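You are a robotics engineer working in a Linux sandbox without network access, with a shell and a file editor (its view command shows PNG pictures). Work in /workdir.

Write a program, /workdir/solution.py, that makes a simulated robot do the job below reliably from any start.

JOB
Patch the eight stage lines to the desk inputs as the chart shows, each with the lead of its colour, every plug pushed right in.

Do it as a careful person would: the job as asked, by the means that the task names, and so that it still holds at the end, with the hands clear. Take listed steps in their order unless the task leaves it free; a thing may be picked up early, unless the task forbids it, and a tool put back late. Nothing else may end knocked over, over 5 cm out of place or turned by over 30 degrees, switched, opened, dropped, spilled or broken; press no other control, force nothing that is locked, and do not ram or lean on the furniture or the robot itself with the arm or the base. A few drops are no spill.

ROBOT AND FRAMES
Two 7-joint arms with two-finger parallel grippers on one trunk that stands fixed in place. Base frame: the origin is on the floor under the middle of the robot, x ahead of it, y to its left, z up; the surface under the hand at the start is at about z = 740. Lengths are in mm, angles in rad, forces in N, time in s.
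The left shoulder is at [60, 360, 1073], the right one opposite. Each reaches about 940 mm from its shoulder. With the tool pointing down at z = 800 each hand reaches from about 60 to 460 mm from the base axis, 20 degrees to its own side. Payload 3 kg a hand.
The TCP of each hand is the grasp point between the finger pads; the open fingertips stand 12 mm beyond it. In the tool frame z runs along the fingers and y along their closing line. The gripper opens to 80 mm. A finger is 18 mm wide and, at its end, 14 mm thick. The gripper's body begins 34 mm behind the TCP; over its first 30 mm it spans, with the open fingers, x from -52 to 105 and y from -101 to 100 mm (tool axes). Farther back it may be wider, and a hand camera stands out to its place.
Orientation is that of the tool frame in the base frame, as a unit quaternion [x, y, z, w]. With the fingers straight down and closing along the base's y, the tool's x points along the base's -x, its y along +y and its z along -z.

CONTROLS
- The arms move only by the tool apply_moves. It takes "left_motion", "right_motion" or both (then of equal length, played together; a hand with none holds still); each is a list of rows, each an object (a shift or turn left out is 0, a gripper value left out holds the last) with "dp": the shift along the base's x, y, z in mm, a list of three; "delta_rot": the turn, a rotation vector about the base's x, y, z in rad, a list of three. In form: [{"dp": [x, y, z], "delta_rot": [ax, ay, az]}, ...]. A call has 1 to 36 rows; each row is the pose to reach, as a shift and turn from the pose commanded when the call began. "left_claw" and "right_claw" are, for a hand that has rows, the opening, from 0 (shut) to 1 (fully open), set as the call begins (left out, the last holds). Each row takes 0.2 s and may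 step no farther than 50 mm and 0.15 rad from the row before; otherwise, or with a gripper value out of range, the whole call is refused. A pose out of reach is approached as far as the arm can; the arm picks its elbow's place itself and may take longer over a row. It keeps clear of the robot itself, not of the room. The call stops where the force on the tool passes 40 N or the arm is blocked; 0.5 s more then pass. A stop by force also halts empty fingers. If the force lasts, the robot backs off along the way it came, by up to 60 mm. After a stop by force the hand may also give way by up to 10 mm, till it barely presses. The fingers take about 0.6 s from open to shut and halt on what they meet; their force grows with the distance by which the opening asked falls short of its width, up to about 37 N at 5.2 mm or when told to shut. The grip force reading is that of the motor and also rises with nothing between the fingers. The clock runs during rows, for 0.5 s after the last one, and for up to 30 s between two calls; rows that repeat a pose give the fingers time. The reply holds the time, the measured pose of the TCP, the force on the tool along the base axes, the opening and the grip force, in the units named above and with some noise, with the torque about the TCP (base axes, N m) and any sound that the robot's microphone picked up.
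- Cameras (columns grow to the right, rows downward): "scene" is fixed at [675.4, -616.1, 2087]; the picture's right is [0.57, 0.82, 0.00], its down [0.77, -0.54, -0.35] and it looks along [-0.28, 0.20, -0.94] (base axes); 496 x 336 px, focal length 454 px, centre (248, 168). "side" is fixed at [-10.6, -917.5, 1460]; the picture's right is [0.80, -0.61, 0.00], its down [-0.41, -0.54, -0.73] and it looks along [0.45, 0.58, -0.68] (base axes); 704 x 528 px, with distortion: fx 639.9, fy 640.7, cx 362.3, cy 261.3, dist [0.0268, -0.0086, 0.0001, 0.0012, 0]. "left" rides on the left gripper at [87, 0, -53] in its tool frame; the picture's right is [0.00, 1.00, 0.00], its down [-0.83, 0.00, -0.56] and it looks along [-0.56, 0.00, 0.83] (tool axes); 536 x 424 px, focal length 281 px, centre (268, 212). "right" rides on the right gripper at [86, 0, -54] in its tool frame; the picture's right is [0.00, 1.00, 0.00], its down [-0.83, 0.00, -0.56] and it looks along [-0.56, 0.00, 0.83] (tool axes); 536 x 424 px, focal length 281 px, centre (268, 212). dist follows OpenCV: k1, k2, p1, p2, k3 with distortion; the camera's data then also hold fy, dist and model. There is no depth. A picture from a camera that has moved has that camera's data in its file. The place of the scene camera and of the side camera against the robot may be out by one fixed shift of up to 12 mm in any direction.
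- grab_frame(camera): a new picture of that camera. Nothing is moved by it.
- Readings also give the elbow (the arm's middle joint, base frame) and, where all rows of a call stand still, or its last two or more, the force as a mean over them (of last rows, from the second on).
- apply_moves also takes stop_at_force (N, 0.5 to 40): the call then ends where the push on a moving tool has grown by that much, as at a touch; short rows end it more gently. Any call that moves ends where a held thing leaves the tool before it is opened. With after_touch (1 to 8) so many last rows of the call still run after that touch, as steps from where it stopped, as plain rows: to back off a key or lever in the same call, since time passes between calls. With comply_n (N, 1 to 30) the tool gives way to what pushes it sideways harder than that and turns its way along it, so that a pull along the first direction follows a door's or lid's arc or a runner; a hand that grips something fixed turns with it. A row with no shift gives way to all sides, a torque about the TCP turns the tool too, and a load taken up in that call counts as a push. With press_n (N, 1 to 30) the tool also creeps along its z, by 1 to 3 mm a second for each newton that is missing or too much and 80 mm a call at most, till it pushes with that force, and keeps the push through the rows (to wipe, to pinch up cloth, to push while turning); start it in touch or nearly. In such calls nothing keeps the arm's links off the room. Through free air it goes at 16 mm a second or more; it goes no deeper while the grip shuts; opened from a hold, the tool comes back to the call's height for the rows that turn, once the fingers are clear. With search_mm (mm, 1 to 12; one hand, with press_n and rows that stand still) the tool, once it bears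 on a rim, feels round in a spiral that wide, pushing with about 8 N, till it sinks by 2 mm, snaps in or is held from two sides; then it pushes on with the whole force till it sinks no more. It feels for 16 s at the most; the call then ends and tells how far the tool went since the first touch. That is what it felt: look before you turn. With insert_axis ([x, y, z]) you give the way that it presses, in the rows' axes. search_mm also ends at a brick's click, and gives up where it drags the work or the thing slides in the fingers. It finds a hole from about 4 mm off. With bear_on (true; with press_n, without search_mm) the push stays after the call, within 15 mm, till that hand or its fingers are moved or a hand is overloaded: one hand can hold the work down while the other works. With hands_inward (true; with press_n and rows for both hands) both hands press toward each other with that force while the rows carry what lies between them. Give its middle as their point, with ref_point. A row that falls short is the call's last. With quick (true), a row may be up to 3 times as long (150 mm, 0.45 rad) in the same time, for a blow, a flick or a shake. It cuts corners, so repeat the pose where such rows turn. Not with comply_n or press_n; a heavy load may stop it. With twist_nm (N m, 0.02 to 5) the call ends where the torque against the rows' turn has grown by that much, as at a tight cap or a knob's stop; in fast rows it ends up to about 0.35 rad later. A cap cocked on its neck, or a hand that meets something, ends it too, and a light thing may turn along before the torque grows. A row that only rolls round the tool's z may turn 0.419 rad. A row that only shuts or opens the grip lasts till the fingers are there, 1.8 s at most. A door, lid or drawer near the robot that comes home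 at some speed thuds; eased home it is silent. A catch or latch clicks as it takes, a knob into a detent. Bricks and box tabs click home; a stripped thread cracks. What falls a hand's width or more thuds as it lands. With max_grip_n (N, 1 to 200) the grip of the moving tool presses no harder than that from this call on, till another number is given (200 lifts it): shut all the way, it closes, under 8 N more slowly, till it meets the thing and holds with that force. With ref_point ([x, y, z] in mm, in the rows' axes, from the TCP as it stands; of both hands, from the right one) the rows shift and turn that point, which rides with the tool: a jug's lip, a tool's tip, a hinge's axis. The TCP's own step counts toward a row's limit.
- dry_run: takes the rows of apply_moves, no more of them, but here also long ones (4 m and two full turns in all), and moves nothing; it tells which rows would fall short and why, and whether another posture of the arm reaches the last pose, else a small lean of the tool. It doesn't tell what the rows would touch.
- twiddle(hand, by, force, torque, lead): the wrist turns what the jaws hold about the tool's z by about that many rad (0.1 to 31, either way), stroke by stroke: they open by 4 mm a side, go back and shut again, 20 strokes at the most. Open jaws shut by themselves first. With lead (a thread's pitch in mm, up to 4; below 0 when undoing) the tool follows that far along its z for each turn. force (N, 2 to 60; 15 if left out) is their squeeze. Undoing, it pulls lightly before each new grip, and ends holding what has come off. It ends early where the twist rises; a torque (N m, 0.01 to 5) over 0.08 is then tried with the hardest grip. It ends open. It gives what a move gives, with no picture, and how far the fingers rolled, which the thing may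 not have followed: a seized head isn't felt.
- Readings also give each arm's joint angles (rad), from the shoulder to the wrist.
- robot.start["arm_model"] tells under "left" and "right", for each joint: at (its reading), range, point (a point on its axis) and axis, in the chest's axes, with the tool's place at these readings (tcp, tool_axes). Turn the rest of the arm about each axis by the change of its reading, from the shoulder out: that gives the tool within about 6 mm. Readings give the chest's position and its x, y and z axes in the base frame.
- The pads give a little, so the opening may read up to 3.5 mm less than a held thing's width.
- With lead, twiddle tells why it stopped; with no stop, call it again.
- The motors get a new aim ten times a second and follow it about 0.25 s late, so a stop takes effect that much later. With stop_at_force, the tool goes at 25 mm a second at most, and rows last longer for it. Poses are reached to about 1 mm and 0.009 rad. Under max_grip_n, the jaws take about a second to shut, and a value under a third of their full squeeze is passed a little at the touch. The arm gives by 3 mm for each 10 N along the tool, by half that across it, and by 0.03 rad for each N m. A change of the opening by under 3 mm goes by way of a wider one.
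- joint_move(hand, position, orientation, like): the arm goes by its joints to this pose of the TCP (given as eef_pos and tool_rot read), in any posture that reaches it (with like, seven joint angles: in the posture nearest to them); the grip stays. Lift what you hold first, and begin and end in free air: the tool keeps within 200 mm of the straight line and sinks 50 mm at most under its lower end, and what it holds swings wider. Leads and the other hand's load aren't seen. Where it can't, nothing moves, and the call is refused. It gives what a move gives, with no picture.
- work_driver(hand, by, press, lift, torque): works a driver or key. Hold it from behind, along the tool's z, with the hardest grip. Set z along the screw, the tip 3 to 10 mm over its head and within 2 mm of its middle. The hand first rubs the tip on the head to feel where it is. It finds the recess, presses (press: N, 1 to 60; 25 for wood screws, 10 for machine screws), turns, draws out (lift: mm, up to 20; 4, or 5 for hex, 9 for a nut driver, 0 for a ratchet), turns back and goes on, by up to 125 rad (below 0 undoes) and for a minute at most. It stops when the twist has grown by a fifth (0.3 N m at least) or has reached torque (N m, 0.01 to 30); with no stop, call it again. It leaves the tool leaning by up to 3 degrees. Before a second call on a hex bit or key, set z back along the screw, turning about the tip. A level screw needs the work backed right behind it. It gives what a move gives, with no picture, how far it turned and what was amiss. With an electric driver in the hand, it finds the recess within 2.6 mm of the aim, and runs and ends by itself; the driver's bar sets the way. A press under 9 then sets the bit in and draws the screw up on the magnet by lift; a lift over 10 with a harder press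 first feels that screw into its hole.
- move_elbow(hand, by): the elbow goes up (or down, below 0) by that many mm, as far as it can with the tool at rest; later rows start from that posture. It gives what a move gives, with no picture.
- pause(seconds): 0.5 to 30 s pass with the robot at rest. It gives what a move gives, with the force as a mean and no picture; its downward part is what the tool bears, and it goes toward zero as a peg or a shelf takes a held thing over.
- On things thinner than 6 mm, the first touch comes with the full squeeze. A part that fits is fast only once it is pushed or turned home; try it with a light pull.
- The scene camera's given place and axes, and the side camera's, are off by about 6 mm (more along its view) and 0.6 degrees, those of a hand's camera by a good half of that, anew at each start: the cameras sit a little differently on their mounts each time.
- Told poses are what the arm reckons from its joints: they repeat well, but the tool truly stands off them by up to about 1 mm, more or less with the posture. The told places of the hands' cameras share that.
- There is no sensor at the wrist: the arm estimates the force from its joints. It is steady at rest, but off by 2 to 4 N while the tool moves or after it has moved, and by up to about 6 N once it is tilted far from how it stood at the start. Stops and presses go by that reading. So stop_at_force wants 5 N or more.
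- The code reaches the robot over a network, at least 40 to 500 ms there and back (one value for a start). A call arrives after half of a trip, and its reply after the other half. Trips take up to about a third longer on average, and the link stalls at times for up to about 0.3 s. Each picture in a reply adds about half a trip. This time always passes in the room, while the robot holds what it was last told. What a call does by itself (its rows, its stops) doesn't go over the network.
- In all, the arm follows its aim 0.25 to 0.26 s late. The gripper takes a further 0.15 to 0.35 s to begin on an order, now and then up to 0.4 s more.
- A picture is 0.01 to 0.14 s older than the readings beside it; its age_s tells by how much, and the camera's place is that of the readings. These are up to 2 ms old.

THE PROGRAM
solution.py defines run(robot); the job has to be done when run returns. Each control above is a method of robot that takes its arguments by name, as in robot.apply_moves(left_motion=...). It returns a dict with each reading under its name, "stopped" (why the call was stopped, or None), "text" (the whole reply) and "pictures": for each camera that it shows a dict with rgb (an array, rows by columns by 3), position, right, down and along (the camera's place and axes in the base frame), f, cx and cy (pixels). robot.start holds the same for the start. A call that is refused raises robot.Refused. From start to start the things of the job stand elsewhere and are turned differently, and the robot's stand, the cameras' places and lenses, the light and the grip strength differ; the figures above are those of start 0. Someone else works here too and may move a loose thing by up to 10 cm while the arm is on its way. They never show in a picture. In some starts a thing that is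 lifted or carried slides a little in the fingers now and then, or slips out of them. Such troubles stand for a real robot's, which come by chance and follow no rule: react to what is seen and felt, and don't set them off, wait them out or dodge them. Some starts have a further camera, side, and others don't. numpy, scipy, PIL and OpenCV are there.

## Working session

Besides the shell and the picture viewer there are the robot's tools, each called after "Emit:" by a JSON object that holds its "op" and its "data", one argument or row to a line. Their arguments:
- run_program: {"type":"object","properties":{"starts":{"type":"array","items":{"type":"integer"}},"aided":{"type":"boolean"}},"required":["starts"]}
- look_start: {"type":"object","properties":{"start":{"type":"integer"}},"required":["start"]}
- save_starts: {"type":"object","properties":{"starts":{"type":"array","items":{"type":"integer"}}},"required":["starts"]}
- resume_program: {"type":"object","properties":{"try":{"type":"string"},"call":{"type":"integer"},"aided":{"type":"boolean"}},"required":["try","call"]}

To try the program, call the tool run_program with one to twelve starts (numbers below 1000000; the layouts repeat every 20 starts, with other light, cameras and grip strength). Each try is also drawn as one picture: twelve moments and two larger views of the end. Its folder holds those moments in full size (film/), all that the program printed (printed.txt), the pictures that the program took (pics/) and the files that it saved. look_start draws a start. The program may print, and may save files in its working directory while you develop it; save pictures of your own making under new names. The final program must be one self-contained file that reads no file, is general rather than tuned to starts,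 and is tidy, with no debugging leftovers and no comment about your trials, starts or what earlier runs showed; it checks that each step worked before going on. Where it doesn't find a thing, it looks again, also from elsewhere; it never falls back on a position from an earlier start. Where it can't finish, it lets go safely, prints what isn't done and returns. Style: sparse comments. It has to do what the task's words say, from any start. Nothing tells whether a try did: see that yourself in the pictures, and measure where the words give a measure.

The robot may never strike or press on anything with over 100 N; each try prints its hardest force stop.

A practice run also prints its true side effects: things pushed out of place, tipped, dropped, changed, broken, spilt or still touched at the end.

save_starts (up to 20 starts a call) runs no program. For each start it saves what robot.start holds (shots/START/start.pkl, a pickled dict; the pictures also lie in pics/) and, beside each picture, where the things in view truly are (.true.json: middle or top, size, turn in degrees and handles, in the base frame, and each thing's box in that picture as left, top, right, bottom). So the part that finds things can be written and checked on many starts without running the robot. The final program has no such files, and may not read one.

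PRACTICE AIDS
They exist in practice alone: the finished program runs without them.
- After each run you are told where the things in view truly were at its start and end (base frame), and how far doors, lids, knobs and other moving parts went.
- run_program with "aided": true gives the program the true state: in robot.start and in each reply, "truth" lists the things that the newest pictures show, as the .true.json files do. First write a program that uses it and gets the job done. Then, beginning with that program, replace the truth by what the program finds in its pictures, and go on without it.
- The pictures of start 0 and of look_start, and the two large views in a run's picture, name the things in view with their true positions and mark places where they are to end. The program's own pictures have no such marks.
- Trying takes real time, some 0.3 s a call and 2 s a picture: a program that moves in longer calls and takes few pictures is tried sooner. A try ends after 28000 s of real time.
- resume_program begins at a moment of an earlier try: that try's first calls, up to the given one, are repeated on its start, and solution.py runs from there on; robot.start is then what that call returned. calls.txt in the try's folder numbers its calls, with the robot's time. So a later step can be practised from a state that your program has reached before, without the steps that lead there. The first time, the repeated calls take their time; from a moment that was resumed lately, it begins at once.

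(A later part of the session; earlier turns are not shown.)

```bash
cd /workdir; ls; wc -l src/*; cat build.sh; cat src/a_head.py src/b_see.py
```

```text
base.py
bpos.py
build.sh
e1.py
e2.py
e3.py
e4.py
ev.sh
geo.py
held2.py
held3.py
held_data.py
lg.sh
lib.py
m.py
mm.py
mock.py
mont.py
pics
runs
shots
sl.sh
solution.py
src
start0
t1.py
t10.py
t11.py
t12.py
t13.py
t14.py
t15.py
t16.py
t17.py
t18.py
t19.py
t2.py
t20.py
t21.py
t22.py
t23.py
t24.py
t3.py
t4.py
t5.py
t6.py
t7.py
t8.py
t9.py
tmp
  245 src/a_head.py
  246 src/b_see.py
  113 src/c_hand.py
  708 src/d_job.py
   79 src/z_debug.py
 1391 total
#!/bin/bash
cd /workdir; cat src/a_head.py src/b_see.py src/c_hand.py src/d_job.py > solution.py
if [ "$1" != final ]; then cat src/z_debug.py >> solution.py; echo "_SIDE_NOTES = ($1)" >> solution.py; echo "_VARIANTS = {$2}" >> solution.py; cat $3 /dev/null >> solution.py; fi
python3 -c "import ast;ast.parse(open('solution.py').read())"
"""Patch the stage lines to the desk inputs as the chart shows.

The right arm picks each plug off the board, swings it upright between the
fingers against the wall of the patch box, measures it in the hand camera and
presses it into its jack. Lengths are in mm.
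"""
from collections import namedtuple
from contextlib import suppress
from itertools import product

import cv2
import numpy as np
from scipy.optimize import least_squares, linear_sum_assignment
from scipy.spatial.transform import Rotation

UP = np.array([0.0, 0.0, 1.0])

# The patch box in its own frame: x from the desk row to the stage row, z = 0 at the jacks' rims.
PANEL_Z = 797.5
BOARD = -48.5
BOX_SIDE, BOX_END = 74.0, 149.0
BOARD_EDGE, BOARD_THICKNESS = -183.0, 8.0
CHART_FOOT, CHART_END, CHART_LEAN = 148.0, 190.0, np.radians(25)
PITCH, RING_R = 34.0, 9.0
JACKS = np.array([[x, (3.5 - k) * PITCH, 0.0] for x in (28.0, -28.0) for k in range(8)])
JACK_NAMES = 'ABCDEFGH12345678'

# A plug, measured from its tip.
SHAFT_R, BARREL_R = 3.175, 7.0
SHAFT_END, COLLAR_END, BARREL_END, BOOT_END = 30.0, 35.0, 64.0, 72.0
SHAFT_RINGS = (7.8, 13.8)
GRIP_AT = 56.5
PAD_DEPTH = 6.0

PALETTE = {
    'red': (200, 42, 36), 'orange': (228, 112, 38), 'yellow': (222, 175, 35), 'green': (48, 142, 62),
    'blue': (40, 80, 178), 'purple': (118, 60, 160), 'white': (222, 220, 214), 'grey': (135, 135, 133),
}


def unit(v):
    v = np.asarray(v, float)
    return v / np.maximum(np.linalg.norm(v, axis=-1, keepdims=True), 1e-9)


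def turn(vec):
    return Rotation.from_rotvec(vec).as_matrix()


def turn_between(a, b):
    return Rotation.from_matrix(b @ a.T).as_rotvec()


def tool(yaw, tilt=0.0, roll=0.0):
    """Tool axes (degrees). Yaw 0 has the camera toward the robot; tilt raises the camera."""
    yaw, tilt, roll = np.radians([yaw, tilt, roll])
    return turn([0, 0, yaw]) @ turn([0, tilt, 0]) @ turn([roll, 0, 0]) @ np.diag([-1.0, 1.0, -1.0])


def opponent(rgb):
    """Log brightness and two log colour differences, which shadows hardly change."""
    lg = np.log(np.asarray(rgb, np.float32) + 14.0)
    r, g, b = lg[..., 0], lg[..., 1], lg[..., 2]
    return np.stack([(r + g + b) / 3, r - g, (r + g) / 2 - b], -1)


class View:
    """A picture with its camera's place, corrected by the error of the camera's mount."""

    def __init__(self, pic, mount=None):
        self.rgb = np.ascontiguousarray(pic['rgb'])
        self.f = float(pic['f'])
        self.centre = np.array([pic['cx'], pic['cy']], float) - 0.5
        self.told_pos = np.array(pic['position'], float)
        self.told_axes = np.column_stack([pic['right'], pic['down'], pic['along']]).astype(float)
        self.feat = cv2.GaussianBlur(opponent(self.rgb), (0, 0), 0.7)
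        self.remount(np.zeros(6) if mount is None else mount)

    def remount(self, mount):
        self.pos = self.told_pos + self.told_axes @ mount[:3]
        self.axes = self.told_axes @ turn(mount[3:])

    def project(self, points):
        c = (np.asarray(points, float) - self.pos) @ self.axes
        return self.centre + self.f * c[..., :2] / np.maximum(c[..., 2:], 1.0)

    def inside(self, points, margin=2):
        uv = self.project(points)
        size = np.array(self.rgb.shape[1::-1])
        return np.all((uv >= margin) & (uv < size - margin), -1)

    def sample(self, points, image=None):
        image = self.feat if image is None else image
        uv = self.project(points).astype(np.float32)
        flat = uv.reshape(uv.shape[0], -1, 2)
        out = cv2.remap(image, flat, None, cv2.INTER_LINEAR, borderMode=cv2.BORDER_REPLICATE)
        return out.reshape(uv.shape[:-1] + image.shape[2:])


def plane_grid(centre, half, step):
    """Points of a level square; rows run along x, columns along y."""
    t = np.arange(-half, half + step / 2, step)
    x, y = np.meshgrid(t, t, indexing='ij')
    return np.asarray(centre, float) + np.stack([x, y, 0 * x], -1)


class Box:
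    def __init__(self, origin, yaw):
        self.origin, self.yaw = np.array(origin, float), float(yaw)
        self.axes = turn([0, 0, np.radians(yaw)])

    def world(self, p):
        return self.origin + np.asarray(p, float) @ self.axes.T

    def local(self, p):
        return (np.asarray(p, float) - self.origin) @ self.axes

    def tool(self, yaw, tilt=0.0, roll=0.0):
        return tool(self.yaw + yaw, tilt, roll)


def find_box(view, around):
    """Best match of two rows of bright rings on a dark panel; returns (score up to 1, box)."""
    step = 2.0
    grid = plane_grid([around[0], around[1], PANEL_Z], 480, step)
    light = view.sample(grid)[..., 0]
    r = np.linalg.norm(plane_grid([0, 0, 0], 18, step), axis=-1)
    disc, halo = (r > 3) & (r < RING_R), (r > RING_R + 2) & (r < RING_R + 6)
    rings = cv2.filter2D(light, -1, (disc / disc.sum() - halo / halo.sum()).astype(np.float32))
    rings = np.clip(rings / 0.45, -1, 1) * view.inside(grid)
    gaps = np.vstack([JACKS + [0, PITCH / 2, 0], JACKS[[7, 15]] - [0, PITCH / 2, 0], JACKS[:8] * [0.3, 1, 1]])
    pad = 80
    rings = np.pad(rings, pad).astype(np.float32)
    bright = np.maximum(rings, 0)
    n = len(grid)
    best = (-1.0, None)
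    for yaw in np.arange(-45, 46, 1.5):
        score = np.zeros((n, n), np.float32)
        for points, image, sign in ((JACKS, rings, 1), (gaps, bright, -1)):
            for i, j, _ in np.rint(points @ turn([0, 0, np.radians(yaw)]).T / step).astype(int) + pad:
                score += image[i:i + n, j:j + n] * np.float32(sign / len(points))
        i = np.unravel_index(np.argmax(score), score.shape)
        if score[i] > best[0]:
            best = (float(score[i]), Box(grid[i], yaw))
    return best


def ring_centre(view, guess, reach):
    """Centre of the jack's ring within `reach` of the guess, on the guess's level, or None."""
    step = 0.5
    grid = plane_grid(guess, reach + RING_R + 3, step)
    if not view.inside(guess, 12):
        return None
    light = view.sample(grid)[..., 0]
    r = np.linalg.norm(plane_grid([0, 0, 0], RING_R + 3, step), axis=-1)
    on, off = (r > 5) & (r < RING_R - 0.5), (r > RING_R + 0.5) & (r < RING_R + 3)
    score = cv2.filter2D(light, -1, (on / on.sum() - off / off.sum()).astype(np.float32))
    score[np.linalg.norm(grid - guess, axis=-1) > reach] = -1
    centre = grid[np.unravel_index(np.argmax(score), score.shape)]
    angle = np.linspace(0, 2 * np.pi, 36, endpoint=False)
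    rays = np.stack([np.cos(angle), np.sin(angle), 0 * angle], -1)
    radii = np.arange(RING_R - 2.5, RING_R + 2.6, 0.2)
    points = centre + rays[:, None] * radii[:, None]
    profile = np.exp(view.sample(points)[..., 0])
    fall = np.maximum(profile[:, :-1] - profile[:, 1:], 0) ** 2
    edge = fall @ (radii[:-1] + 0.1) / (fall.sum(1) + 1e-9)
    good = (profile[:, :4].mean(1) > 1.25 * profile[:, -4:].mean(1)) & view.inside(points[:, -1])
    design = np.column_stack([rays[:, :2], np.ones(len(rays))])
    for limit in (0.9, 0.5, 0.4):
        if good.sum() < 24:
            return None
        fit = np.linalg.lstsq(design[good], edge[good], rcond=None)[0]
        good &= np.abs(design @ fit - edge) < limit
    if good.sum() < 24 or abs(fit[2] - RING_R) > 0.9:
        return None
    return centre + [fit[0], fit[1], 0.0]


def calibrate(views, box):
    """Fit the camera's mount and the box to the rings in several views; returns (mount, box, error)."""
    x = np.r_[np.zeros(6), box.origin, box.yaw]
    for reach in (12.0, 4.0, 2.5):
        jacks = Box(x[6:9], x[9]).world(JACKS)
        sights = []
        for view in views:
            view.remount(x[:6])
            found = [(k, ring_centre(view, jack, reach)) for k, jack in enumerate(jacks)]
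            found = [(k, c) for k, c in found if c is not None]
            if len(found) >= 4:
                sights.append((view, [k for k, _ in found], view.project([c for _, c in found])))
        if len(sights) < 3:
            return np.zeros(6), box, np.inf

        def errors(x):
            jacks = Box(x[6:9], x[9]).world(JACKS)
            out = [x[:3] / 15, x[3:6] / 0.03]
            for view, index, uv in sights:
                view.remount(x[:6])
                out.append((view.project(jacks[index]) - uv).ravel())
            return np.concatenate(out)

        fit = least_squares(errors, x, loss='soft_l1', f_scale=0.7, x_scale=[1, 1, 1, .01, .01, .01, 1, 1, 1, .3])
        x = fit.x
    for view in views:
        view.remount(x[:6])
    return x[:6], Box(x[6:9], x[9]), float(np.sqrt(np.mean(fit.fun[6:] ** 2)))


def panel_print(view, box, margin=0):
    """The lettering and rings of the box's panel as seen from above, 1 mm a pixel, and where it is in view."""
    x, y = np.mgrid[6 - BOX_SIDE - margin:BOX_SIDE + margin - 5, 6 - BOX_END - margin:BOX_END + margin - 5]
    grid = box.world(np.stack([x, y, 0 * x - 1], -1))
    light = np.ascontiguousarray(view.sample(grid)[..., 0])
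    detail = cv2.GaussianBlur(light, (0, 0), 0.7) - cv2.GaussianBlur(light, (0, 0), 3.0)
    seen = view.inside(grid, 4).astype(np.float32)
    return np.clip(detail, -0.25, 0.25) * seen, seen


def panel_lettering(views, box):
    """The panel's print as the views agree on it, without the jacks."""
    prints = np.ma.stack([np.ma.masked_array(image, seen == 0) for image, seen in (panel_print(v, box) for v in views)])
    x, y = np.mgrid[6 - BOX_SIDE:BOX_SIDE - 5, 6 - BOX_END:BOX_END - 5]
    apart = np.hypot(x[..., None] - JACKS[:, 0], y[..., None] - JACKS[:, 1]).min(-1)
    return (np.ma.median(prints, 0).filled(0) * (apart > RING_R + 5)).astype(np.float32)


def match_panel(view, box, template, margin, yaws):
    """Where the panel's print lies best, near the box's last place; returns (likeness up to 1, box)."""
    def summit(a, b, c):
        return 0.5 * (a - c) / min(a - 2 * b + c, -1e-9)

    found = []
    for yaw in yaws:
        turned = Box(box.origin, box.yaw + yaw)
        image, seen = panel_print(view, turned, margin)
        shown = np.maximum(cv2.matchTemplate(seen, template ** 2, cv2.TM_CCORR), 0.25 * (template ** 2).sum())
        like = cv2.matchTemplate(image, template, cv2.TM_CCORR) / shown
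        i, j = np.add(np.unravel_index(np.argmax(like[1:-1, 1:-1]), np.subtract(like.shape, 2)), 1)
        shift = np.clip([summit(*like[i - 1:i + 2, j]), summit(*like[i, j - 1:j + 2])], -1, 1) + [i, j] - margin
        found.append(np.r_[like[i, j], turned.world([*shift, 0]), turned.yaw])
    found = np.array(found)
    k = 1 + np.argmax(found[1:-1, 0])
    at = k + np.clip(summit(*found[k - 1:k + 2, 0]), -1, 1)
    best = [np.interp(at, np.arange(len(found)), column) for column in found.T]
    return best[0], Box(best[1:4], best[4])

def name_colours(rgb):
    """Names for eight colours that are the palette in some order, and the worst misfit."""
    seen, known = opponent(rgb), opponent(list(PALETTE.values()))
    seen, known = seen - seen.mean(0), known - known.mean(0)
    seen[:, 1:] *= known[:, 1:].std() / max(seen[:, 1:].std(), 1e-3)
    cost = np.linalg.norm(seen[:, None] - known, axis=-1)
    rows, columns = linear_sum_assignment(cost ** 2)
    return [list(PALETTE)[k] for k in columns], cost[rows, columns].max()


def read_chart(view):
    """Read the chart's diagram; returns {colour: (stage jack, desk jack)} or None."""
    light = view.feat[..., 0]
    paper = cv2.GaussianBlur(cv2.dilate(light, np.ones((61, 61))), (0, 0), 15)
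    up, right = view.axes[2, :2], -view.axes[1, :2]
    dots = np.float32([[0.1 + 0.1146 * k, v] for v in (0.309, 0.691) for k in range(8)])
    for depth in (0.75, 0.95, 0.55, 1.15):
        dark = cv2.morphologyEx((light < paper - depth).astype(np.uint8), cv2.MORPH_OPEN, np.ones((3, 3)))
        for outline in cv2.findContours(dark, cv2.RETR_LIST, cv2.CHAIN_APPROX_NONE)[0]:
            hull = cv2.convexHull(outline)
            quad = cv2.approxPolyDP(hull, 0.02 * cv2.arcLength(hull, True), True)[:, 0].astype(np.float32)
            if len(quad) != 4 or cv2.contourArea(quad) < 5000:
                continue
            order = [np.argmax(quad @ (unit(right) * a + unit(up) * b)) for a, b in ((-1, 1), (1, 1), (1, -1), (-1, -1))]
            if len(set(order)) < 4:
                continue
            warp = cv2.getPerspectiveTransform(np.float32([[0, 0], [1, 0], [1, 1], [0, 1]]), quad[order])
            spots = np.clip(cv2.perspectiveTransform(dots[None], warp)[0], 0, np.array(light.shape[::-1]) - 1)
            rgb = np.array([cv2.getRectSubPix(view.rgb, (3, 3), tuple(map(float, s))).mean((0, 1)) for s in spots])
            (stage, misfit_a), (desk, misfit_b) = name_colours(rgb[:8]), name_colours(rgb[8:])
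            if max(misfit_a, misfit_b) < 0.4:
                return {c: (stage.index(c), 8 + desk.index(c)) for c in PALETTE}
    return None


class Plug:
    """A plug's tip, and its axis from the tip toward the cable."""

    def __init__(self, tip, axis, score=0.0, colour=None):
        self.tip, self.axis, self.score, self.colour = np.array(tip, float), unit(axis), score, colour

    def at(self, s):
        return self.tip + np.multiply.outer(s, self.axis)

    @property
    def middle(self):
        return self.at(50.0)


def plug_edges():
    """A plug's edges as (weight, sign, points); a point is (s, radius, angle, step in s, step in radius).

    The angle runs round the plug from the side that faces the camera. With a sign, the step must lead to brighter;
    an edge with a weight below 0 must not be there.
    """
    edges = []
    for side in (-90, 90):
        for first, last, r0, r1, weight, sign in (
                (36, 43, 7, 7, 1, 0), (44, 51, 7, 7, 1, 0), (53, 60, 7, 7, 1, 0), (31, 34, 7, 7, .5, 0),
                (4, 14, SHAFT_R, SHAFT_R, .8, 0), (16, 27, SHAFT_R, SHAFT_R, .8, 0), (66, 71, 4.2, 3.4, 1, 1),
                (-6, -2, SHAFT_R - 0.5, SHAFT_R - 0.5, -.6, 0)):
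            edges.append((weight, sign, [(s, r, side, 0, 1) for s, r in np.linspace((first, r0), (last, r1), 4)]))
        edges.append((.4, 0, [(SHAFT_END, r, side, -1, 0) for r in (5, 5.5, 6, 6.5)]))
        edges.append((.7, 0, [(COLLAR_END, 7, side * a, 1, 0) for a in (.1, .25, .4, .55)]))
    edges.append((2, 1, [(BARREL_END, 4.6, a, -1, 0) for a in (-40, -15, 15, 40)]))
    edges.append((.7, 1, [(BOOT_END, 3.0, a, 1, 0) for a in (-15, -5, 5, 15)]))
    edges.append((.7, 0, [(0.3, r, 90, -1, 0) for r in (-1.2, -.4, .4, 1.2)]))
    weight, sign, points = zip(*edges)
    return np.array(weight) / np.maximum(weight, 0).sum(), np.array(sign), np.array(points, float)


EDGE_WEIGHT, EDGE_SIGN, EDGE_POINTS = plug_edges()
BOOT_EDGES = EDGE_POINTS[:, 0, 0] == 66
HELD_WEIGHT = EDGE_WEIGHT * np.select([EDGE_POINTS[:, 0, 0] == s for s in (-6, 0.3, SHAFT_END, COLLAR_END)], [0, 0, 0, 2], 1)
SEATED_WEIGHT = EDGE_WEIGHT * np.select([EDGE_POINTS[:, 0, 0] <= SHAFT_END, EDGE_POINTS[:, 0, 0] == COLLAR_END], [0, 3], 1)
BARREL_POINTS = np.array([(s, 7, a) for s in (39, 45, 51, 57) for a in (-35, 0, 35)], float)


def on_plug(view, tips, axes, s, r, angle):
    """Points on the surface of each of several plugs, as the view's camera faces them."""
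    side = unit(np.cross(axes, tips + 40 * axes - view.pos))
    face = np.cross(axes, side)
    a = np.radians(angle)
    local = np.stack([s, r * np.cos(a), r * np.sin(a)], -1)
    out = tips[:, None] + local.reshape(-1, 3) @ np.stack([axes, face, side], 1)
    return out.reshape((len(tips),) + local.shape)


def colour_misfit(feat, colour):
    """How far colours (as from opponent) are from a lead's colour in hue and strength; 1 is the limit."""
    want = opponent(PALETTE[colour])[1:]
    size = np.linalg.norm(want)
    if size < 0.2:
        return np.linalg.norm(feat[..., 1:], axis=-1) / 0.3
    along, across = feat[..., 1:] @ want / size, feat[..., 1:] @ [-want[1], want[0]] / size
    hue = np.arctan2(across, along) / (0.3 if want[1] > 0.5 else 0.5)
    return np.hypot(hue, np.maximum(0.8 - along / size, 0) / 0.45)


def plug_scores(view, tips, axes, gap, colour=None, weight=EDGE_WEIGHT):
    """How well plugs at these poses fit the picture's edges, sampled `gap` to either side."""
    s, r, angle, ds, dr = np.moveaxis(EDGE_POINTS, -1, 0)
    inner, outer = (view.sample(on_plug(view, tips, axes, s + g * ds, r + g * dr, angle)) for g in (-gap, gap))
    step = (outer - inner).mean(2)
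    size = np.linalg.norm(step * [1, 1.3, 1.3], axis=-1)
    size = np.where(EDGE_SIGN > 0, np.maximum(step[..., 0], 0) * 0.6, size)
    score = (size / (size + 0.2)) @ weight
    barrel = view.sample(on_plug(view, tips, axes, *BARREL_POINTS.T))
    score -= 0.25 * np.minimum(barrel.std(1) @ [0.6, 1, 1], 1)
    boot = inner[..., 0][:, BOOT_EDGES].mean((1, 2))
    score -= 0.5 * np.clip(0.3 - (barrel[..., 0].mean(1) - boot), 0, 0.5)
    if colour:
        score -= 0.15 * np.clip(colour_misfit(barrel, colour) - 0.6, 0, 1.5).mean(1)
    return score


def refine_plug(views, plug, spread, floors, colour=None, rounds=7):
    """Climb to the best pose near a guess that rests on one of the floors; spread is (level, height, heading, slope)."""
    rng = np.random.default_rng(0)
    mean = np.r_[plug.at(45.0), np.arctan2(plug.axis[1], plug.axis[0]), np.arcsin(np.clip(plug.axis[2], -1, 1))]
    root = np.diag([spread[0], *spread]).astype(float)
    scale = np.linalg.norm(views[-1].pos - mean[:3]) / views[-1].f
    for k in range(rounds + 1):
        x = mean + rng.standard_normal((160, 5)) @ root.T if k < rounds else mean[None]
        axes = np.stack([np.cos(x[:, 3]) * np.cos(x[:, 4]), np.sin(x[:, 3]) * np.cos(x[:, 4]), np.sin(x[:, 4])], -1)
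        tips = x[:, :3] - 45 * axes
        gap = max(2.0 - 0.3 * k, 1.4 * scale, 0.9)
        score = np.mean([plug_scores(v, tips, axes, gap, colour) for v in views], 0)
        lowest = tips[:, 2] + (np.outer(axes[:, 2], [2, SHAFT_END, BARREL_END]) - [SHAFT_R, BARREL_R, BARREL_R]).min(1)
        score -= np.minimum(0.02 * np.maximum(min(floors) - lowest - 0.7, 0), 0.2)
        score -= np.minimum(0.004 * np.abs(np.subtract.outer(lowest, floors)).min(1), 0.03)
        score -= 0.03 * np.abs(x[:, 4])
        if k == rounds:
            return Plug(tips[0], axes[0], float(score[0]), colour)
        best = x[np.argsort(score)[-16:]]
        offsets = best - mean
        root = np.linalg.cholesky(0.6 * offsets.T @ offsets / len(best) + 0.12 * root @ root.T + 1e-10 * np.eye(5))
        mean = best.mean(0)


def peaks(image, floor, count, size):
    top = (image >= cv2.dilate(image, np.ones((size, size)))) & (image > floor)
    index = np.argwhere(top)
    return index[np.argsort(-image[top])[:count]]


def plug_seeds(view, centre, half, colour):
    """Spots of a level that look like a boot or a barrel, each with its distance from the plug's tip."""
    grid = plane_grid(centre, half, 1.5)
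    feat = view.sample(grid)
    seen = view.inside(grid, 4)
    light = np.ascontiguousarray(feat[..., 0])

    def blur(image, mm):
        return cv2.GaussianBlur(image, (0, 0), mm / 1.5)

    boots = blur(cv2.morphologyEx(light, cv2.MORPH_BLACKHAT, cv2.getStructuringElement(cv2.MORPH_ELLIPSE, (9, 9))), 2.5)
    seeds = [(grid[i, j], 68.0) for i, j in peaks(boots * seen, 0.15, 60, 7)]
    if colour:
        match = blur(np.exp(-colour_misfit(feat, colour) ** 2).astype(np.float32), 4)
        if colour in ('white', 'grey'):
            match *= np.clip(blur(light, 4) - blur(light, 14), 0, 0.5) * 2
        seeds += [(grid[i, j], 49.5) for i, j in peaks((match - 0.5 * blur(match, 14)) * seen, 0.1, 14, 7)]
    return seeds


def find_plugs(views, centre, half, colour=None, slopes=(0.05,), lifts=(0.0,), count=6):
    """Plugs whose tips rest on the level of `centre`, or by one of the lifts above it; best first."""
    centre, view = np.asarray(centre, float), views[-1]
    heading, lift = (a.ravel() for a in np.meshgrid(np.radians(np.arange(0, 360, 7.5)), lifts))
    seeds = plug_seeds(view, centre + [0, 0, BARREL_R], half, colour)
    guesses = []
    for slope in slopes:
        axes = np.stack([np.cos(heading) * np.cos(slope), np.sin(heading) * np.cos(slope), 0 * heading + np.sin(slope)], -1)
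        rough = []
        for point, s in seeds:
            height = centre[2] + lift + max(BARREL_R + (s - SHAFT_END) * np.sin(slope), SHAFT_R + s * np.sin(slope))
            ray = point - view.pos
            tips = view.pos + np.outer((height - view.pos[2]) / ray[2], ray) - s * axes
            score = np.mean([plug_scores(v, tips, axes, 2.2, colour) for v in views], 0)
            k = np.argmax(score)
            rough.append(Plug(tips[k], axes[k], score[k]))
        guesses += sorted(rough, key=lambda p: -p.score)[:count]
    spread = (1.8, 0.5, 0.07, 0.03) if len(views) == 1 else (1.8, 2.0, 0.07, 0.08)
    floors = centre[2] + np.minimum(lifts, 0)
    return distinct(view, [refine_plug(views, p, spread, floors, colour) for p in guesses])


def apart(view, a, b):
    """Distance of two points across the line of sight."""
    return np.linalg.norm(np.cross(a - b, unit(b - view.pos)))


def distinct(view, plugs):
    """The best of each group of plugs that are in the same place in the picture, best first."""
    kept = []
    for plug in sorted(plugs, key=lambda p: -p.score):
        if all(apart(view, plug.middle, other.middle) > 12 for other in kept):
            kept.append(plug)
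    return kept


def barrel_colour(view, plug):
    """The barrel's colour (as from opponent) and how much brighter it is than its surroundings."""
    tips, axes = plug.tip[None], plug.axis[None]
    s, r, angle = BARREL_POINTS.T
    barrel = np.median(view.sample(on_plug(view, tips, axes, s, r, angle))[0], 0)
    around = view.sample(on_plug(view, tips, axes, s, r + 7 + angle / 20, np.where(np.arange(len(s)) % 2, 90, -90)))[0]
    return barrel, barrel[0] - np.percentile(around[:, 0], 70)


def held_plug(views, colour, reach=None):
    """The upright plug between the pads, from views in the tool's frame; reach is the tip's z where it was felt."""
    rng = np.random.default_rng(0)
    usual = np.array([1.4, 0.0, reach or GRIP_AT + 4.0, -0.04])
    scatter = np.array([4.0, 1.5, 0.4, 0.06] if reach else [1.0, 1.5, 5.0, 0.045])
    s, angle = np.broadcast_arrays(np.add.outer(SHAFT_RINGS, [-1.3, 0, 1.3])[..., None], [-30.0, -10, 10, 30])
    mean, root = usual, np.diag(np.maximum(scatter, [1.8, 0, 0, 0.06]))
    for k in range(12):
        x = mean + rng.standard_normal((500, 4)) @ root.T
        axes = np.stack([np.sin(x[:, 3]), 0 * x[:, 3], -np.cos(x[:, 3])], -1)
        tips = x[:, :3] * [1, 1, 0] + [0, 0, PAD_DEPTH] - (x[:, 2:3] - PAD_DEPTH) * axes
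        score = -0.015 * (((x - usual) / scatter) ** 2).sum(1)
        for view in views:
            light = view.sample(on_plug(view, tips, axes, s, SHAFT_R, angle))[..., 0].mean(-1)
            rings = np.maximum(np.minimum(light[..., 0], light[..., 2]) - light[..., 1], 0)
            edges = plug_scores(view, tips, axes, max(1.6 - 0.2 * k, 0.5), colour, HELD_WEIGHT)
            score += (edges + 0.1 * (rings / (rings + 0.1)).sum(1)) / len(views)
        best = np.argsort(score)[-40:]
        offsets = x[best] - mean
        root = np.linalg.cholesky(0.6 * offsets.T @ offsets / len(best) + 0.15 * root @ root.T)
        mean = x[best].mean(0)
    return Plug(tips[best].mean(0), axes[best].mean(0), float(score[best].mean()), colour)


def standing_out(views, jack, colour):
    """How much evidence the views hold of a plug of this colour in the jack, and how far it stands out."""
    lifts = np.arange(-4, 24, 0.5)
    tips, axes = jack + np.outer(lifts - SHAFT_END, UP), np.tile(UP, (len(lifts), 1))
    total = np.zeros(len(lifts))
    for view in views:
        if view.inside(jack + np.outer([0, 55], UP), 12).all() and unit(view.pos - jack - 25 * UP)[2] < 0.87:
            score = plug_scores(view, tips, axes, 1.0, colour, SEATED_WEIGHT)
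            total += score * (score.max() > 0.28)
    return total.max(), lifts[np.argmax(total)]
```

```bash
cd /workdir; cat src/c_hand.py
```

```text
class Hand:
    """One arm, with the pose that it was last told to take."""

    def __init__(self, robot, side):
        self.robot, self.side = robot, side
        self.reply = robot.start
        self.sounds = ''
        self.pos, self.rot = self.measured()
        camera = robot.start['pictures'].get(side) or self.picture()
        self.camera = {name: np.array(camera[name]) @ self.rot for name in ('right', 'down', 'along')}
        self.camera['position'] = (camera['position'] - self.pos) @ self.rot

    def read(self, name):
        return self.reply[f'{self.side}_{name}']

    def measured(self):
        return np.array(self.read('eef_pos'), float), Rotation.from_quat(self.read('tool_rot')).as_matrix()

    def steps(self, poses, step):
        out, (pos, rot) = [], (self.pos, self.rot)
        for goal, goal_rot in poses:
            shift, swing = np.asarray(goal, float) - pos, turn_between(rot, goal_rot)
            count = int(np.ceil(max(np.linalg.norm(shift) / step, np.linalg.norm(swing) / 0.145, 1e-6)))
            out += [(pos + shift * k / count, turn(swing * k / count) @ rot) for k in range(1, count + 1)]
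            pos, rot = out[-1]
        return out

    def rows(self, poses):
        rows = [{'dp': (p - self.pos).tolist(), 'delta_rot': turn_between(self.rot, r).tolist()} for p, r in poses]
        return {f'{self.side}_motion': rows}

    def can_reach(self, *poses):
        return 'fall short' not in self.robot.dry_run(**self.rows(poses))['text']

    def go(self, *poses, step=48.0, hold=0, opening=None, **options):
        """Move through the poses; False if the hand was stopped or stayed far from the last one."""
        todo = self.steps(poses or [(self.pos, self.rot)], step)
        todo += todo[-1:] * hold
        if opening is not None:
            options[f'{self.side}_claw'] = opening / 80
        for first in range(0, len(todo), 36):
            part = todo[first:first + 36]
            self.reply = self.robot.apply_moves(**self.rows(part), **options)
            self.sounds += self.reply['text'].partition('heard')[2]
            self.pos, self.rot = part[-1]
            pos, rot = self.measured()
            off, loaded = np.linalg.norm(pos - self.pos), np.linalg.norm(self.read('force')) > 5
            failed = self.reply['stopped'] or off > 12 or np.linalg.norm(turn_between(rot, self.rot)) > 0.15
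            if failed or 'press_n' in options or 'out of reach' in self.reply['text'] or (off > 3 and not loaded):
                self.pos, self.rot = pos, rot
            if failed:
                return False
        return True

    def heard(self, sound):
        """Whether there was such a sound since this was last asked."""
        there = sound in self.sounds
        self.sounds = self.sounds.replace(sound, '')
        return there

    def shift(self, by, **options):
        return self.go((self.pos + by, self.rot), **options)

    def swing_to(self, pos, rot, like):
        try:
            self.reply = self.robot.joint_move(hand=self.side, position=list(map(float, pos)), like=like,
                                               orientation=Rotation.from_matrix(rot).as_quat().tolist())
        except self.robot.Refused:
            return
        self.pos, self.rot = self.measured()

    def picture(self):
        return self.robot.grab_frame(camera=self.side)['pictures'][self.side]


def block_points(x, y, z):
    axes = [np.linspace(a, b, int(np.ceil(abs(b - a) / 11)) + 1) for a, b in (x, y, z)]
    return np.stack(np.meshgrid(*axes), -1).reshape(-1, 3)


HAND_POINTS = np.vstack([block_points((-32, 32), (-101, 101), (-34, -58)),
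                         block_points((-52, -32), (-17, 17), (-34, -70)),
                         block_points((68, 105), (-18, 18), (-36, -70))])
SHOULDER = np.array([60.0, -360.0, 1073.0])


def finger_points(opening):
    inner = opening / 2
    one = np.vstack([block_points((-9, 9), (inner, inner + 14), (-9, 12)),
                     block_points((-10, 10), (inner + 10, inner + 26), (-22, -34))])
    return np.vstack([one, one * [1, -1, 1]])


FINGER_POINTS = {opening: finger_points(opening) for opening in (18, 21, 26, 42, 46)}


def wrist_room(pos, rot):
    """Distance from the shoulder to the wrist; the elbow folds no further than to about 215."""
    arm = pos - 210 * rot[:, 2] - SHOULDER
    along = arm @ rot[:, 2]
    return np.hypot(along, np.sqrt(max(arm @ arm - along ** 2, 0)) - 88)


def eased(pos, rot):
    """The pose, with the wrist leaned away from the shoulder where the arm would be folded up."""
    axis = np.cross(UP, unit((pos - SHOULDER) * [1, 1, 0]))
    for lean in np.radians(np.arange(0, 31, 2.0)):
        leaned = turn(axis * lean) @ rot
        if wrist_room(pos, leaned) > 226:
            break
    return pos, leaned
```

```bash
cd /workdir; sed -n 1,360p src/d_job.py
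```

```text
LANE_X = -125.0
CARRY_Z, CLEAR_Z, CROSS_Z = 360.0, 170.0, 145.0
LIGHT_GRIP, FULL_GRIP = 12, 200
TRAIL_YAW, FAR_YAW, BACK_YAW = -60, 110, 90
AFRESH_X = -148.0
WORST_GRIP = 10.5
LOOSE = 4.0
LOOSE_GIVE = 2.5
SEATED_Z = GRIP_AT + 4 - SHAFT_END
SWEEP_R = 18.0
# For a plug that a cable blocks: how far to turn the hand, and from which side to sweep.
RETRIES = ((50, None), (0, 90), (-50, 270), (75, 0), (0, 180), (-100, 45), (50, 225))
LEADS = 8

Grip = namedtuple('Grip', 'cost pos rot yaw tilt roll skew back opening')

# How a lead's first plug is brought in: the x along which the other one is trailed, and the yaw at the jack.
Style = namedtuple('Style', 'trail_x yaw')
IN_THE_OPEN, ALONG_THE_WALL, UNDER_A_LOOP = Style(-120, -70), Style(-128, -70), Style(-100, -22)


class Trouble(Exception):
    """A step did not work."""


class OutOfReach(Trouble):
    """A loose plug cannot be taken from where it is."""


def toward_camera(yaw):
    return -np.array([np.cos(np.radians(yaw)), np.sin(np.radians(yaw)), 0.0])


class Job:
    """Places are in the box's frame; a station is (place, yaw, tilt)."""

    def __init__(self, robot):
        self.robot = robot
        self.hand = Hand(robot, 'right')
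        self.mount = np.zeros(6)
        self.box = self.desk = self.chart = self.lettering = None
        self.last_seen = {colour: [] for colour in PALETTE}
        self.seated = {}
        self.blocked, self.tugged = set(), set()
        self.missed = []
        self.carrying = False

    def note(self, *what):
        pass

    # Moving

    def here(self):
        return self.box.local(self.hand.pos)

    def station(self):
        x, y, z = self.hand.rot[:, 0] @ self.box.axes
        return self.here(), (np.degrees(np.arctan2(-y, -x)) + 135) % 360 - 135, np.degrees(np.arcsin(z))

    def pose(self, place, yaw, tilt=0.0):
        return eased(self.box.world(place), self.box.tool(yaw, tilt))

    def route(self, *stations):
        """Poses from here through the stations, turning the wrist by way of the yaws between."""
        poses, last = [], np.r_[self.station()]
        for station in stations:
            goal = np.r_[tuple(station)]
            count = int(np.ceil(max(np.linalg.norm((goal - last)[:3]) / 140, abs(goal[3] - last[3]) / 24, 1)))
            poses += [self.pose(p[:3], p[3], p[4]) for p in np.linspace(last, goal, count + 1)[1:]]
            last = goal
        return poses

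    def move(self, *poses, **options):
        if not self.hand.go(*poses, **options):
            raise Trouble('the arm did not get there')

    def creep(self, *stations, limit=8):
        """Go slowly; False where something holds the hand back."""
        return self.hand.go(*self.route(*stations), stop_at_force=limit)

    def fly(self, goal, yaw, tilt=0.0, **options):
        """Take the empty hand to a station by way of a level above the leads."""
        if self.here()[2] < CLEAR_Z - 15:
            self.rise()
        over = np.r_[goal[:2], max(goal[2], CLEAR_Z)]
        self.move(*self.route((over, yaw, tilt)), **options)
        if goal[2] < over[2] and not self.creep((goal, yaw, tilt), limit=14):
            raise Trouble('the hand met something on its way down')

    def rise(self):
        """Lift the hand; where a lead has caught on it, sink, and turn or tip the hand back to shed it."""
        (x, y, _), yaw, tilt = self.station()
        turns, tips = [(0, 45, 0), (0, 95, 0)], [(50, 0, 40)]
        ways = (tips + turns if self.carrying else turns + tips) + [(0, -45, 0), (85, 30, 45), (85, -40, 45), (-35, 0, -10)]
        for ahead, swing, tip in ways:
            place, now, tilt = self.station()
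            if self.creep((np.r_[place[:2], max(place[2], CLEAR_Z)], now, tilt), limit=5):
                return
            self.note('snag', self.look(), [], self.here(), self.hand.read('force'))
            self.tugged.update(jack for jack in self.seated if abs(JACKS[jack, 1] - y) < 55)
            aside = [x, y, 0] + ahead * toward_camera(yaw + swing)
            floor = 62 if self.over_box(aside, 25) else 35
            aside[2] = max(self.here()[2] - 25 - tip, floor)
            self.creep((aside, np.clip(yaw + swing, -95, 200), tip), limit=7)
        self.creep(([x, y, 80], yaw, 0), ([x, y, CLEAR_Z], yaw, 0), limit=25)

    def unwind(self):
        """Bring the elbow back over the shoulder if the arm has wound itself round."""
        if abs(self.hand.read('joint angles')[2]) > 1.2:
            self.fly([-70, np.clip(self.here()[1], -100, 100), 280], 0)
            bearing = float(np.arctan2(*(self.hand.pos - SHOULDER)[1::-1]))
            self.hand.swing_to(self.hand.pos, self.hand.rot, [bearing / 2, -0.4, bearing / 2, 2.5, 0.0, 1.0, bearing])

    # Seeing

    def look(self):
        return View(self.hand.picture(), self.mount)

    def survey(self):
        """Find the box and the leads, calibrate the hand camera and read the chart."""
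        Hand(self.robot, 'left').go(([330, 560, 1130], tool(0)))
        for y in (-280, -140, -420, -280):
            self.hand.go(([410, y, 1100], tool(0)))
            view = self.look()
            score, self.box = find_box(view, [500, y])
            if score > 0.5 and self.measure(view):
                break
        else:
            raise Trouble('the patch box is not in sight')
        for place, tilt in (([0, 0, 205], -22), ([-30, 40, 230], -18), ([20, -40, 190], -28), ([-40, 0, 260], -10)):
            self.fly(place, 0, tilt)
            self.chart = read_chart(self.look())
            if self.chart:
                return
        raise Trouble('the chart cannot be read')

    def measure(self, first_view):
        views = [first_view]
        for station in (([20, 0, 110], 0, 15), ([0, 60, 110], -60, 0), ([10, 230, 170], 0, 20),
                        ([0, 90, 95], 90, 0), ([0, -70, 95], 90, 0), ([10, -230, 170], 0, 20)):
            self.move(*self.route(station), opening=80)
            views.append(self.look())
        mount, box, error = calibrate(views, self.box)
        self.note('survey', error, mount, box.origin)
        if error > 0.8:
            return False
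        self.mount, self.box, self.desk = mount, box, box
        self.lettering = panel_lettering(views, box)
        for colour in PALETTE:
            found = [p for view, y in ((views[3], 240), (views[6], -240))
                     for p in self.plugs_in([view], colour, [-20, y, BOARD], 220)]
            self.last_seen[colour] = sorted(found, key=lambda p: -p.score)[:2]
        return True

    def box_in(self, view):
        """The box as this view shows it; if it has been shifted, that is its place from now on."""
        shown = panel_print(view, self.box)[1].mean()
        if shown < 0.45:
            return self.box
        like, box = match_panel(view, self.box, self.lettering, 7, np.arange(-2.5, 2.6, 0.5))
        if like < 0.2 and shown > 0.75:
            like, box = match_panel(view, self.box, self.lettering, 130, np.arange(-40, 41, 2))
        self.note('    box', round(shown, 2), round(like, 2), self.box.local(box.origin), round(box.yaw - self.box.yaw, 2))
        if like < 0.3:
            return self.box
        if np.linalg.norm(box.world(JACKS) - self.box.world(JACKS), axis=1).max() > 4:
            self.box = box
            self.note('BOX MOVED', self.desk.local(box.origin), box.yaw - self.desk.yaw)
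        return box

    def clearance(self, points, others=()):
        """Least distance from points to the box, the plugs in it, the chart and some loose plugs."""
        x, y, z = self.desk.local(points).T
        gap = np.maximum((CHART_FOOT - x) * np.cos(CHART_LEAN) + (z - BOARD) * np.sin(CHART_LEAN), np.abs(y) - CHART_END)
        x, y, z = self.box.local(points).T
        gap = np.minimum(gap, np.max([np.abs(x) - BOX_SIDE, np.abs(y) - BOX_END, z + 1], 0))
        for jack in self.seated:
            beside = np.hypot(x - JACKS[jack, 0], y - JACKS[jack, 1]) - BARREL_R
            gap = np.minimum(gap, np.maximum(beside, z - (BOOT_END - SHAFT_END)))
        for plug in others:
            s = np.clip((points - plug.tip) @ plug.axis, 0, BOOT_END)
            radius = np.where((s > SHAFT_END - 4) & (s < BARREL_END + 4), BARREL_R, SHAFT_R)
            gap = np.minimum(gap, np.linalg.norm(points - plug.at(s), axis=1) - radius + LOOSE_GIVE)
        return gap.min()

    def plugs_in(self, views, colour, around, half, **options):
        """Loose plugs of a colour that the views show, best first."""
        good = []
        for plug in find_plugs(views, self.box.world(around), half, colour, **options):
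            feat, brighter = barrel_colour(views[-1], plug)
            white, grey = (0.8, (0.42, 0.9)) if self.on_box(plug) else (0.3, (-0.6, 0.42))
            shade = {'white': brighter > white, 'grey': grey[0] < brighter < grey[1]}.get(colour, True)
            in_sight = self.clearance(np.linspace(plug.middle, views[-1].pos, 80)) > 1
            if plug.score > 0.42 and colour_misfit(feat, colour) < 1 and shade and in_sight:
                good.append(plug)
        return good

    def plugs_about(self, view, colour, spot, half, **options):
        """Loose plugs on the board or on the box, each on the level that fits it better; best first."""
        on_box = [p for p in self.plugs_in([view], colour, [0, 0, 0], BOX_END + 30, **options)
                  if p.score > 0.51 and self.on_box(p) and not self.in_jack(view, p)]
        found = self.plugs_in([view], colour, [*spot, BOARD], half, **options) + on_box
        return distinct(view, found)

    def on_box(self, plug):
        place = self.box.local(plug.at(SHAFT_END + 5))
        return self.over_box(place, 5) and place[2] > BOARD / 4

    def in_jack(self, view, plug):
        """Whether what looks like a loose plug is one that stands in a jack."""
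        return any(apart(view, plug.middle, self.box.world(JACKS[jack] + 20 * UP)) < 14
                   for jack, colour in self.seated.items() if colour == plug.colour or {colour, plug.colour} == {'white', 'grey'})

    def misses(self, plug):
        return sum(np.linalg.norm(plug.middle - spot) < 12 for spot in self.missed)

    def find_lead(self, colour):
        """The plug of a loose lead that is the easier to take."""
        spots = [(LANE_X, 150), (LANE_X, -100), (0, 250), (0, -250), (40, 0), (LANE_X, 330), (LANE_X, -300)]
        if self.last_seen[colour]:
            spots.insert(0, self.box.local(np.mean([p.middle for p in self.last_seen[colour]], 0))[:2])
        for x, y in spots:
            self.fly([np.clip(x + 40, -90, 40), y, CLEAR_Z], 0, 25, opening=80)
            view = self.look()
            self.box_in(view)
            found = (self.plugs_about(view, colour, (x, y), 240)
                     or self.plugs_about(view, colour, (x, y), 240, slopes=(0.25, 0.5)))
            found = sorted((p for p in found if self.misses(p) < 2), key=lambda p: 0.08 * self.on_box(p) - p.score)[:2]
            self.note('lead', view, found)
            if found:
                self.last_seen[colour] = found
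                return min(found, key=lambda p: self.grips(p)[0].cost + 6 * self.misses(p) - 8 * p.score
                           + 2 * self.on_box(p) + abs(self.box.local(p.middle)[0]) / 100)
        raise Trouble('the lead is not in sight')

    def find_partner(self, colour, anchor):
        """The loose plug of a lead whose other plug is in the anchor jack."""
        def merit(plug):
            place = self.box.local(plug.middle)
            within = 30 < np.linalg.norm((place - JACKS[anchor])[:2]) < 280 and place[0] > BOARD_EDGE - 38
            return within * (plug.score - 0.25 * (place[0] > -BOX_SIDE) - 0.1 * self.misses(plug))

        y = JACKS[anchor, 1]
        for place, yaw in (([-90, y + 110, CLEAR_Z], 0), ([-90, y - 60, CLEAR_Z], 0), ([-110, y + 120, CLEAR_Z], 90),
                           ([60, y, CLEAR_Z + 30], 0)):
            self.fly(place, yaw, 25, opening=80)
            view = self.look()
            self.box_in(view)
            found = self.plugs_about(view, colour, (place[0] - 35, y), 300, slopes=(0.05, 0.4, 0.8), count=8)
            found = sorted((p for p in found if merit(p) > 0.3), key=merit, reverse=True)
            self.note('partner', view, found)
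            if found:
                return found[0]
        raise OutOfReach('the second plug is not in sight')

    def inspect(self, jacks, enough):
        """How far the plug in each of these jacks stands out of it; None where no view shows it."""
        views, lifts = [], {}
        for jack in jacks:
            for yaw in (0, -45, 45, 90, -85, 140, None):
                evidence, lift = standing_out(views, self.box.world(JACKS[jack]), self.seated[jack])
                if evidence > enough * (2 if lift > LOOSE else 1) or yaw is None:
                    break
                with suppress(Trouble):
                    self.fly(JACKS[jack] + 85 * toward_camera(yaw) + CLEAR_Z * UP, yaw, 5, opening=80)
                views.append(self.look())
                self.box_in(views[-1])
                self.note('inspect', views[-1], [])
            lifts[jack] = lift if evidence else None
            self.note('    stands', JACK_NAMES[jack], round(evidence, 2), lift)
        return lifts

    # Handling

    @staticmethod
    def over_box(place, margin=0):
        return abs(place[0]) < BOX_SIDE + margin and abs(place[1]) < BOX_END + margin

    def grips(self, plug, others=()):
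        """Ways to grip a plug with the camera on the cable's side, best first."""
        axis = plug.axis @ self.box.axes
        heading = np.degrees(np.arctan2(-axis[1], -axis[0]))
        slope = np.degrees(np.arcsin(axis[2]))
        ground = 0.0 if self.on_box(plug) else BOARD
        grips = []
        for skew, droop, roll in product((0, -15, 15, -30, 30), (0, -6, 12, 26, 42), (0, -4, 4, -8, 8, -14, 14, -21, 21)):
            yaw, tilt = (heading + skew + 125) % 360 - 125, min(slope, 30) - droop
            rot = self.box.tool(yaw, tilt, roll)
            aim = plug.at(GRIP_AT) - rot[:, 2] * (PAD_DEPTH - 1.5)
            for opening in (42, 26, 21, 18) if not skew else (46,):
                fingers = FINGER_POINTS[opening] @ rot.T
                x, _, z = self.desk.local(aim + fingers).T
                least = max(ground + 0.8 - (z + BOARD_THICKNESS * (x < BOARD_EDGE)).min(), 0)
                for back in (least, least + 1.2, least + 2.5):
                    pos = aim - rot[:, 2] * back
                    body = pos + HAND_POINTS @ rot.T
                    room = min(self.clearance(body), self.box.local(body)[:, 2].min() - BOARD - 8)
                    cost = (3 * max(1.5 - room, 0) + 2 * max(3 - self.clearance(pos + fingers, others), 0)
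                            + max(back - 1.5, 0) ** 2 * 0.35 + max(218 - wrist_room(pos - 20 * rot[:, 2], rot), 0) / 5
                            + abs(skew) / 14 + 0.6 * (skew > 0) + abs(droop) / 14 + abs(roll) / 10
                            + max(42 - opening, 0) / 25 + (opening < 20) + max(abs(yaw + self.box.yaw - 35) - 135, 0) / 12)
                    grips.append(Grip(cost, pos, rot, yaw, tilt, roll, skew, back, opening))
                    if room > 1.5:
                        break
            if grips[0].cost < 0.1:
                break
        return sorted(grips, key=lambda g: g.cost)

    def pick(self, plug):
        """Grip a plug lightly, after a close look from its side and one along it."""
        colour, place = plug.colour, self.box.local(plug.middle)
        self.missed.append(plug.middle)
        grip = self.grips(plug)[0]
        above = self.box.local(grip.pos) + 115 * UP
        self.fly(above, grip.yaw - np.copysign(75, grip.yaw), -5, opening=42)
        side = self.look()
        self.note('side', side, [])
        if not self.creep((above, grip.yaw, np.clip(grip.tilt, 0, 15)), limit=10):
            raise Trouble('the hand met something above the plug')
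        view = self.look()
        around = np.r_[place[:2], 0 if self.on_box(plug) else BOARD]
        lifts = (-BOARD_THICKNESS, 0, 10) if place[0] < BOARD_EDGE + 25 else (0, 10)
        for views in ([side, view], [view], [side]):
            near = self.plugs_in(views, colour, around, 60, slopes=(0, 0.14, 0.3, 0.55, 0.8),
                                 lifts=lifts if len(views) > 1 else (0,), count=4)
            near = [p for p in near if np.linalg.norm((p.middle - plug.middle)[:2]) < 22 and p.axis @ plug.axis > 0.5]
            if near:
                break
        self.note('pick', view, near)
        if not near:
            raise Trouble('the plug is not where it was seen')
        plug = near[0]
        others = [p for p in find_plugs([view], self.box.world(around), 70)
                  if p.score > 0.52 and np.linalg.norm((p.middle - plug.middle)[:2]) > 14]
        yaw = self.station()[1]
        for grip in [g for g in self.grips(plug, others) if g.cost < WORST_GRIP and abs(g.yaw - yaw) < 65][:15]:
            way = [eased(grip.pos + 90 * UP, grip.rot), eased(grip.pos - 50 * grip.rot[:, 2], grip.rot),
                   (grip.pos - 20 * grip.rot[:, 2], grip.rot), (grip.pos, grip.rot)]
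            if self.hand.can_reach(*way):
                break
        else:
            self.note('no grip', self.grips(plug, others)[0])
            raise OutOfReach('the plug lies where the hand cannot grip it')
        self.note('grip', round(grip.cost, 1), self.box.local(grip.pos), np.array(grip[3:]), len(others))
        self.hand.go(*way, opening=grip.opening, stop_at_force=12)
        if np.linalg.norm(self.hand.measured()[0] - grip.pos) > 4:
            raise OutOfReach('the hand met something above the plug')
        if not self.hand.go(opening=0, max_grip_n=LIGHT_GRIP):
            self.hand.shift(UP, opening=0, hold=5)
        self.check_hold()
        self.carrying = True
        self.missed.clear()

    def check_hold(self):
        if not 11 < self.hand.read('gripper_width') < 16:
            raise Trouble('no plug between the fingers')

    def style(self, colour):
```

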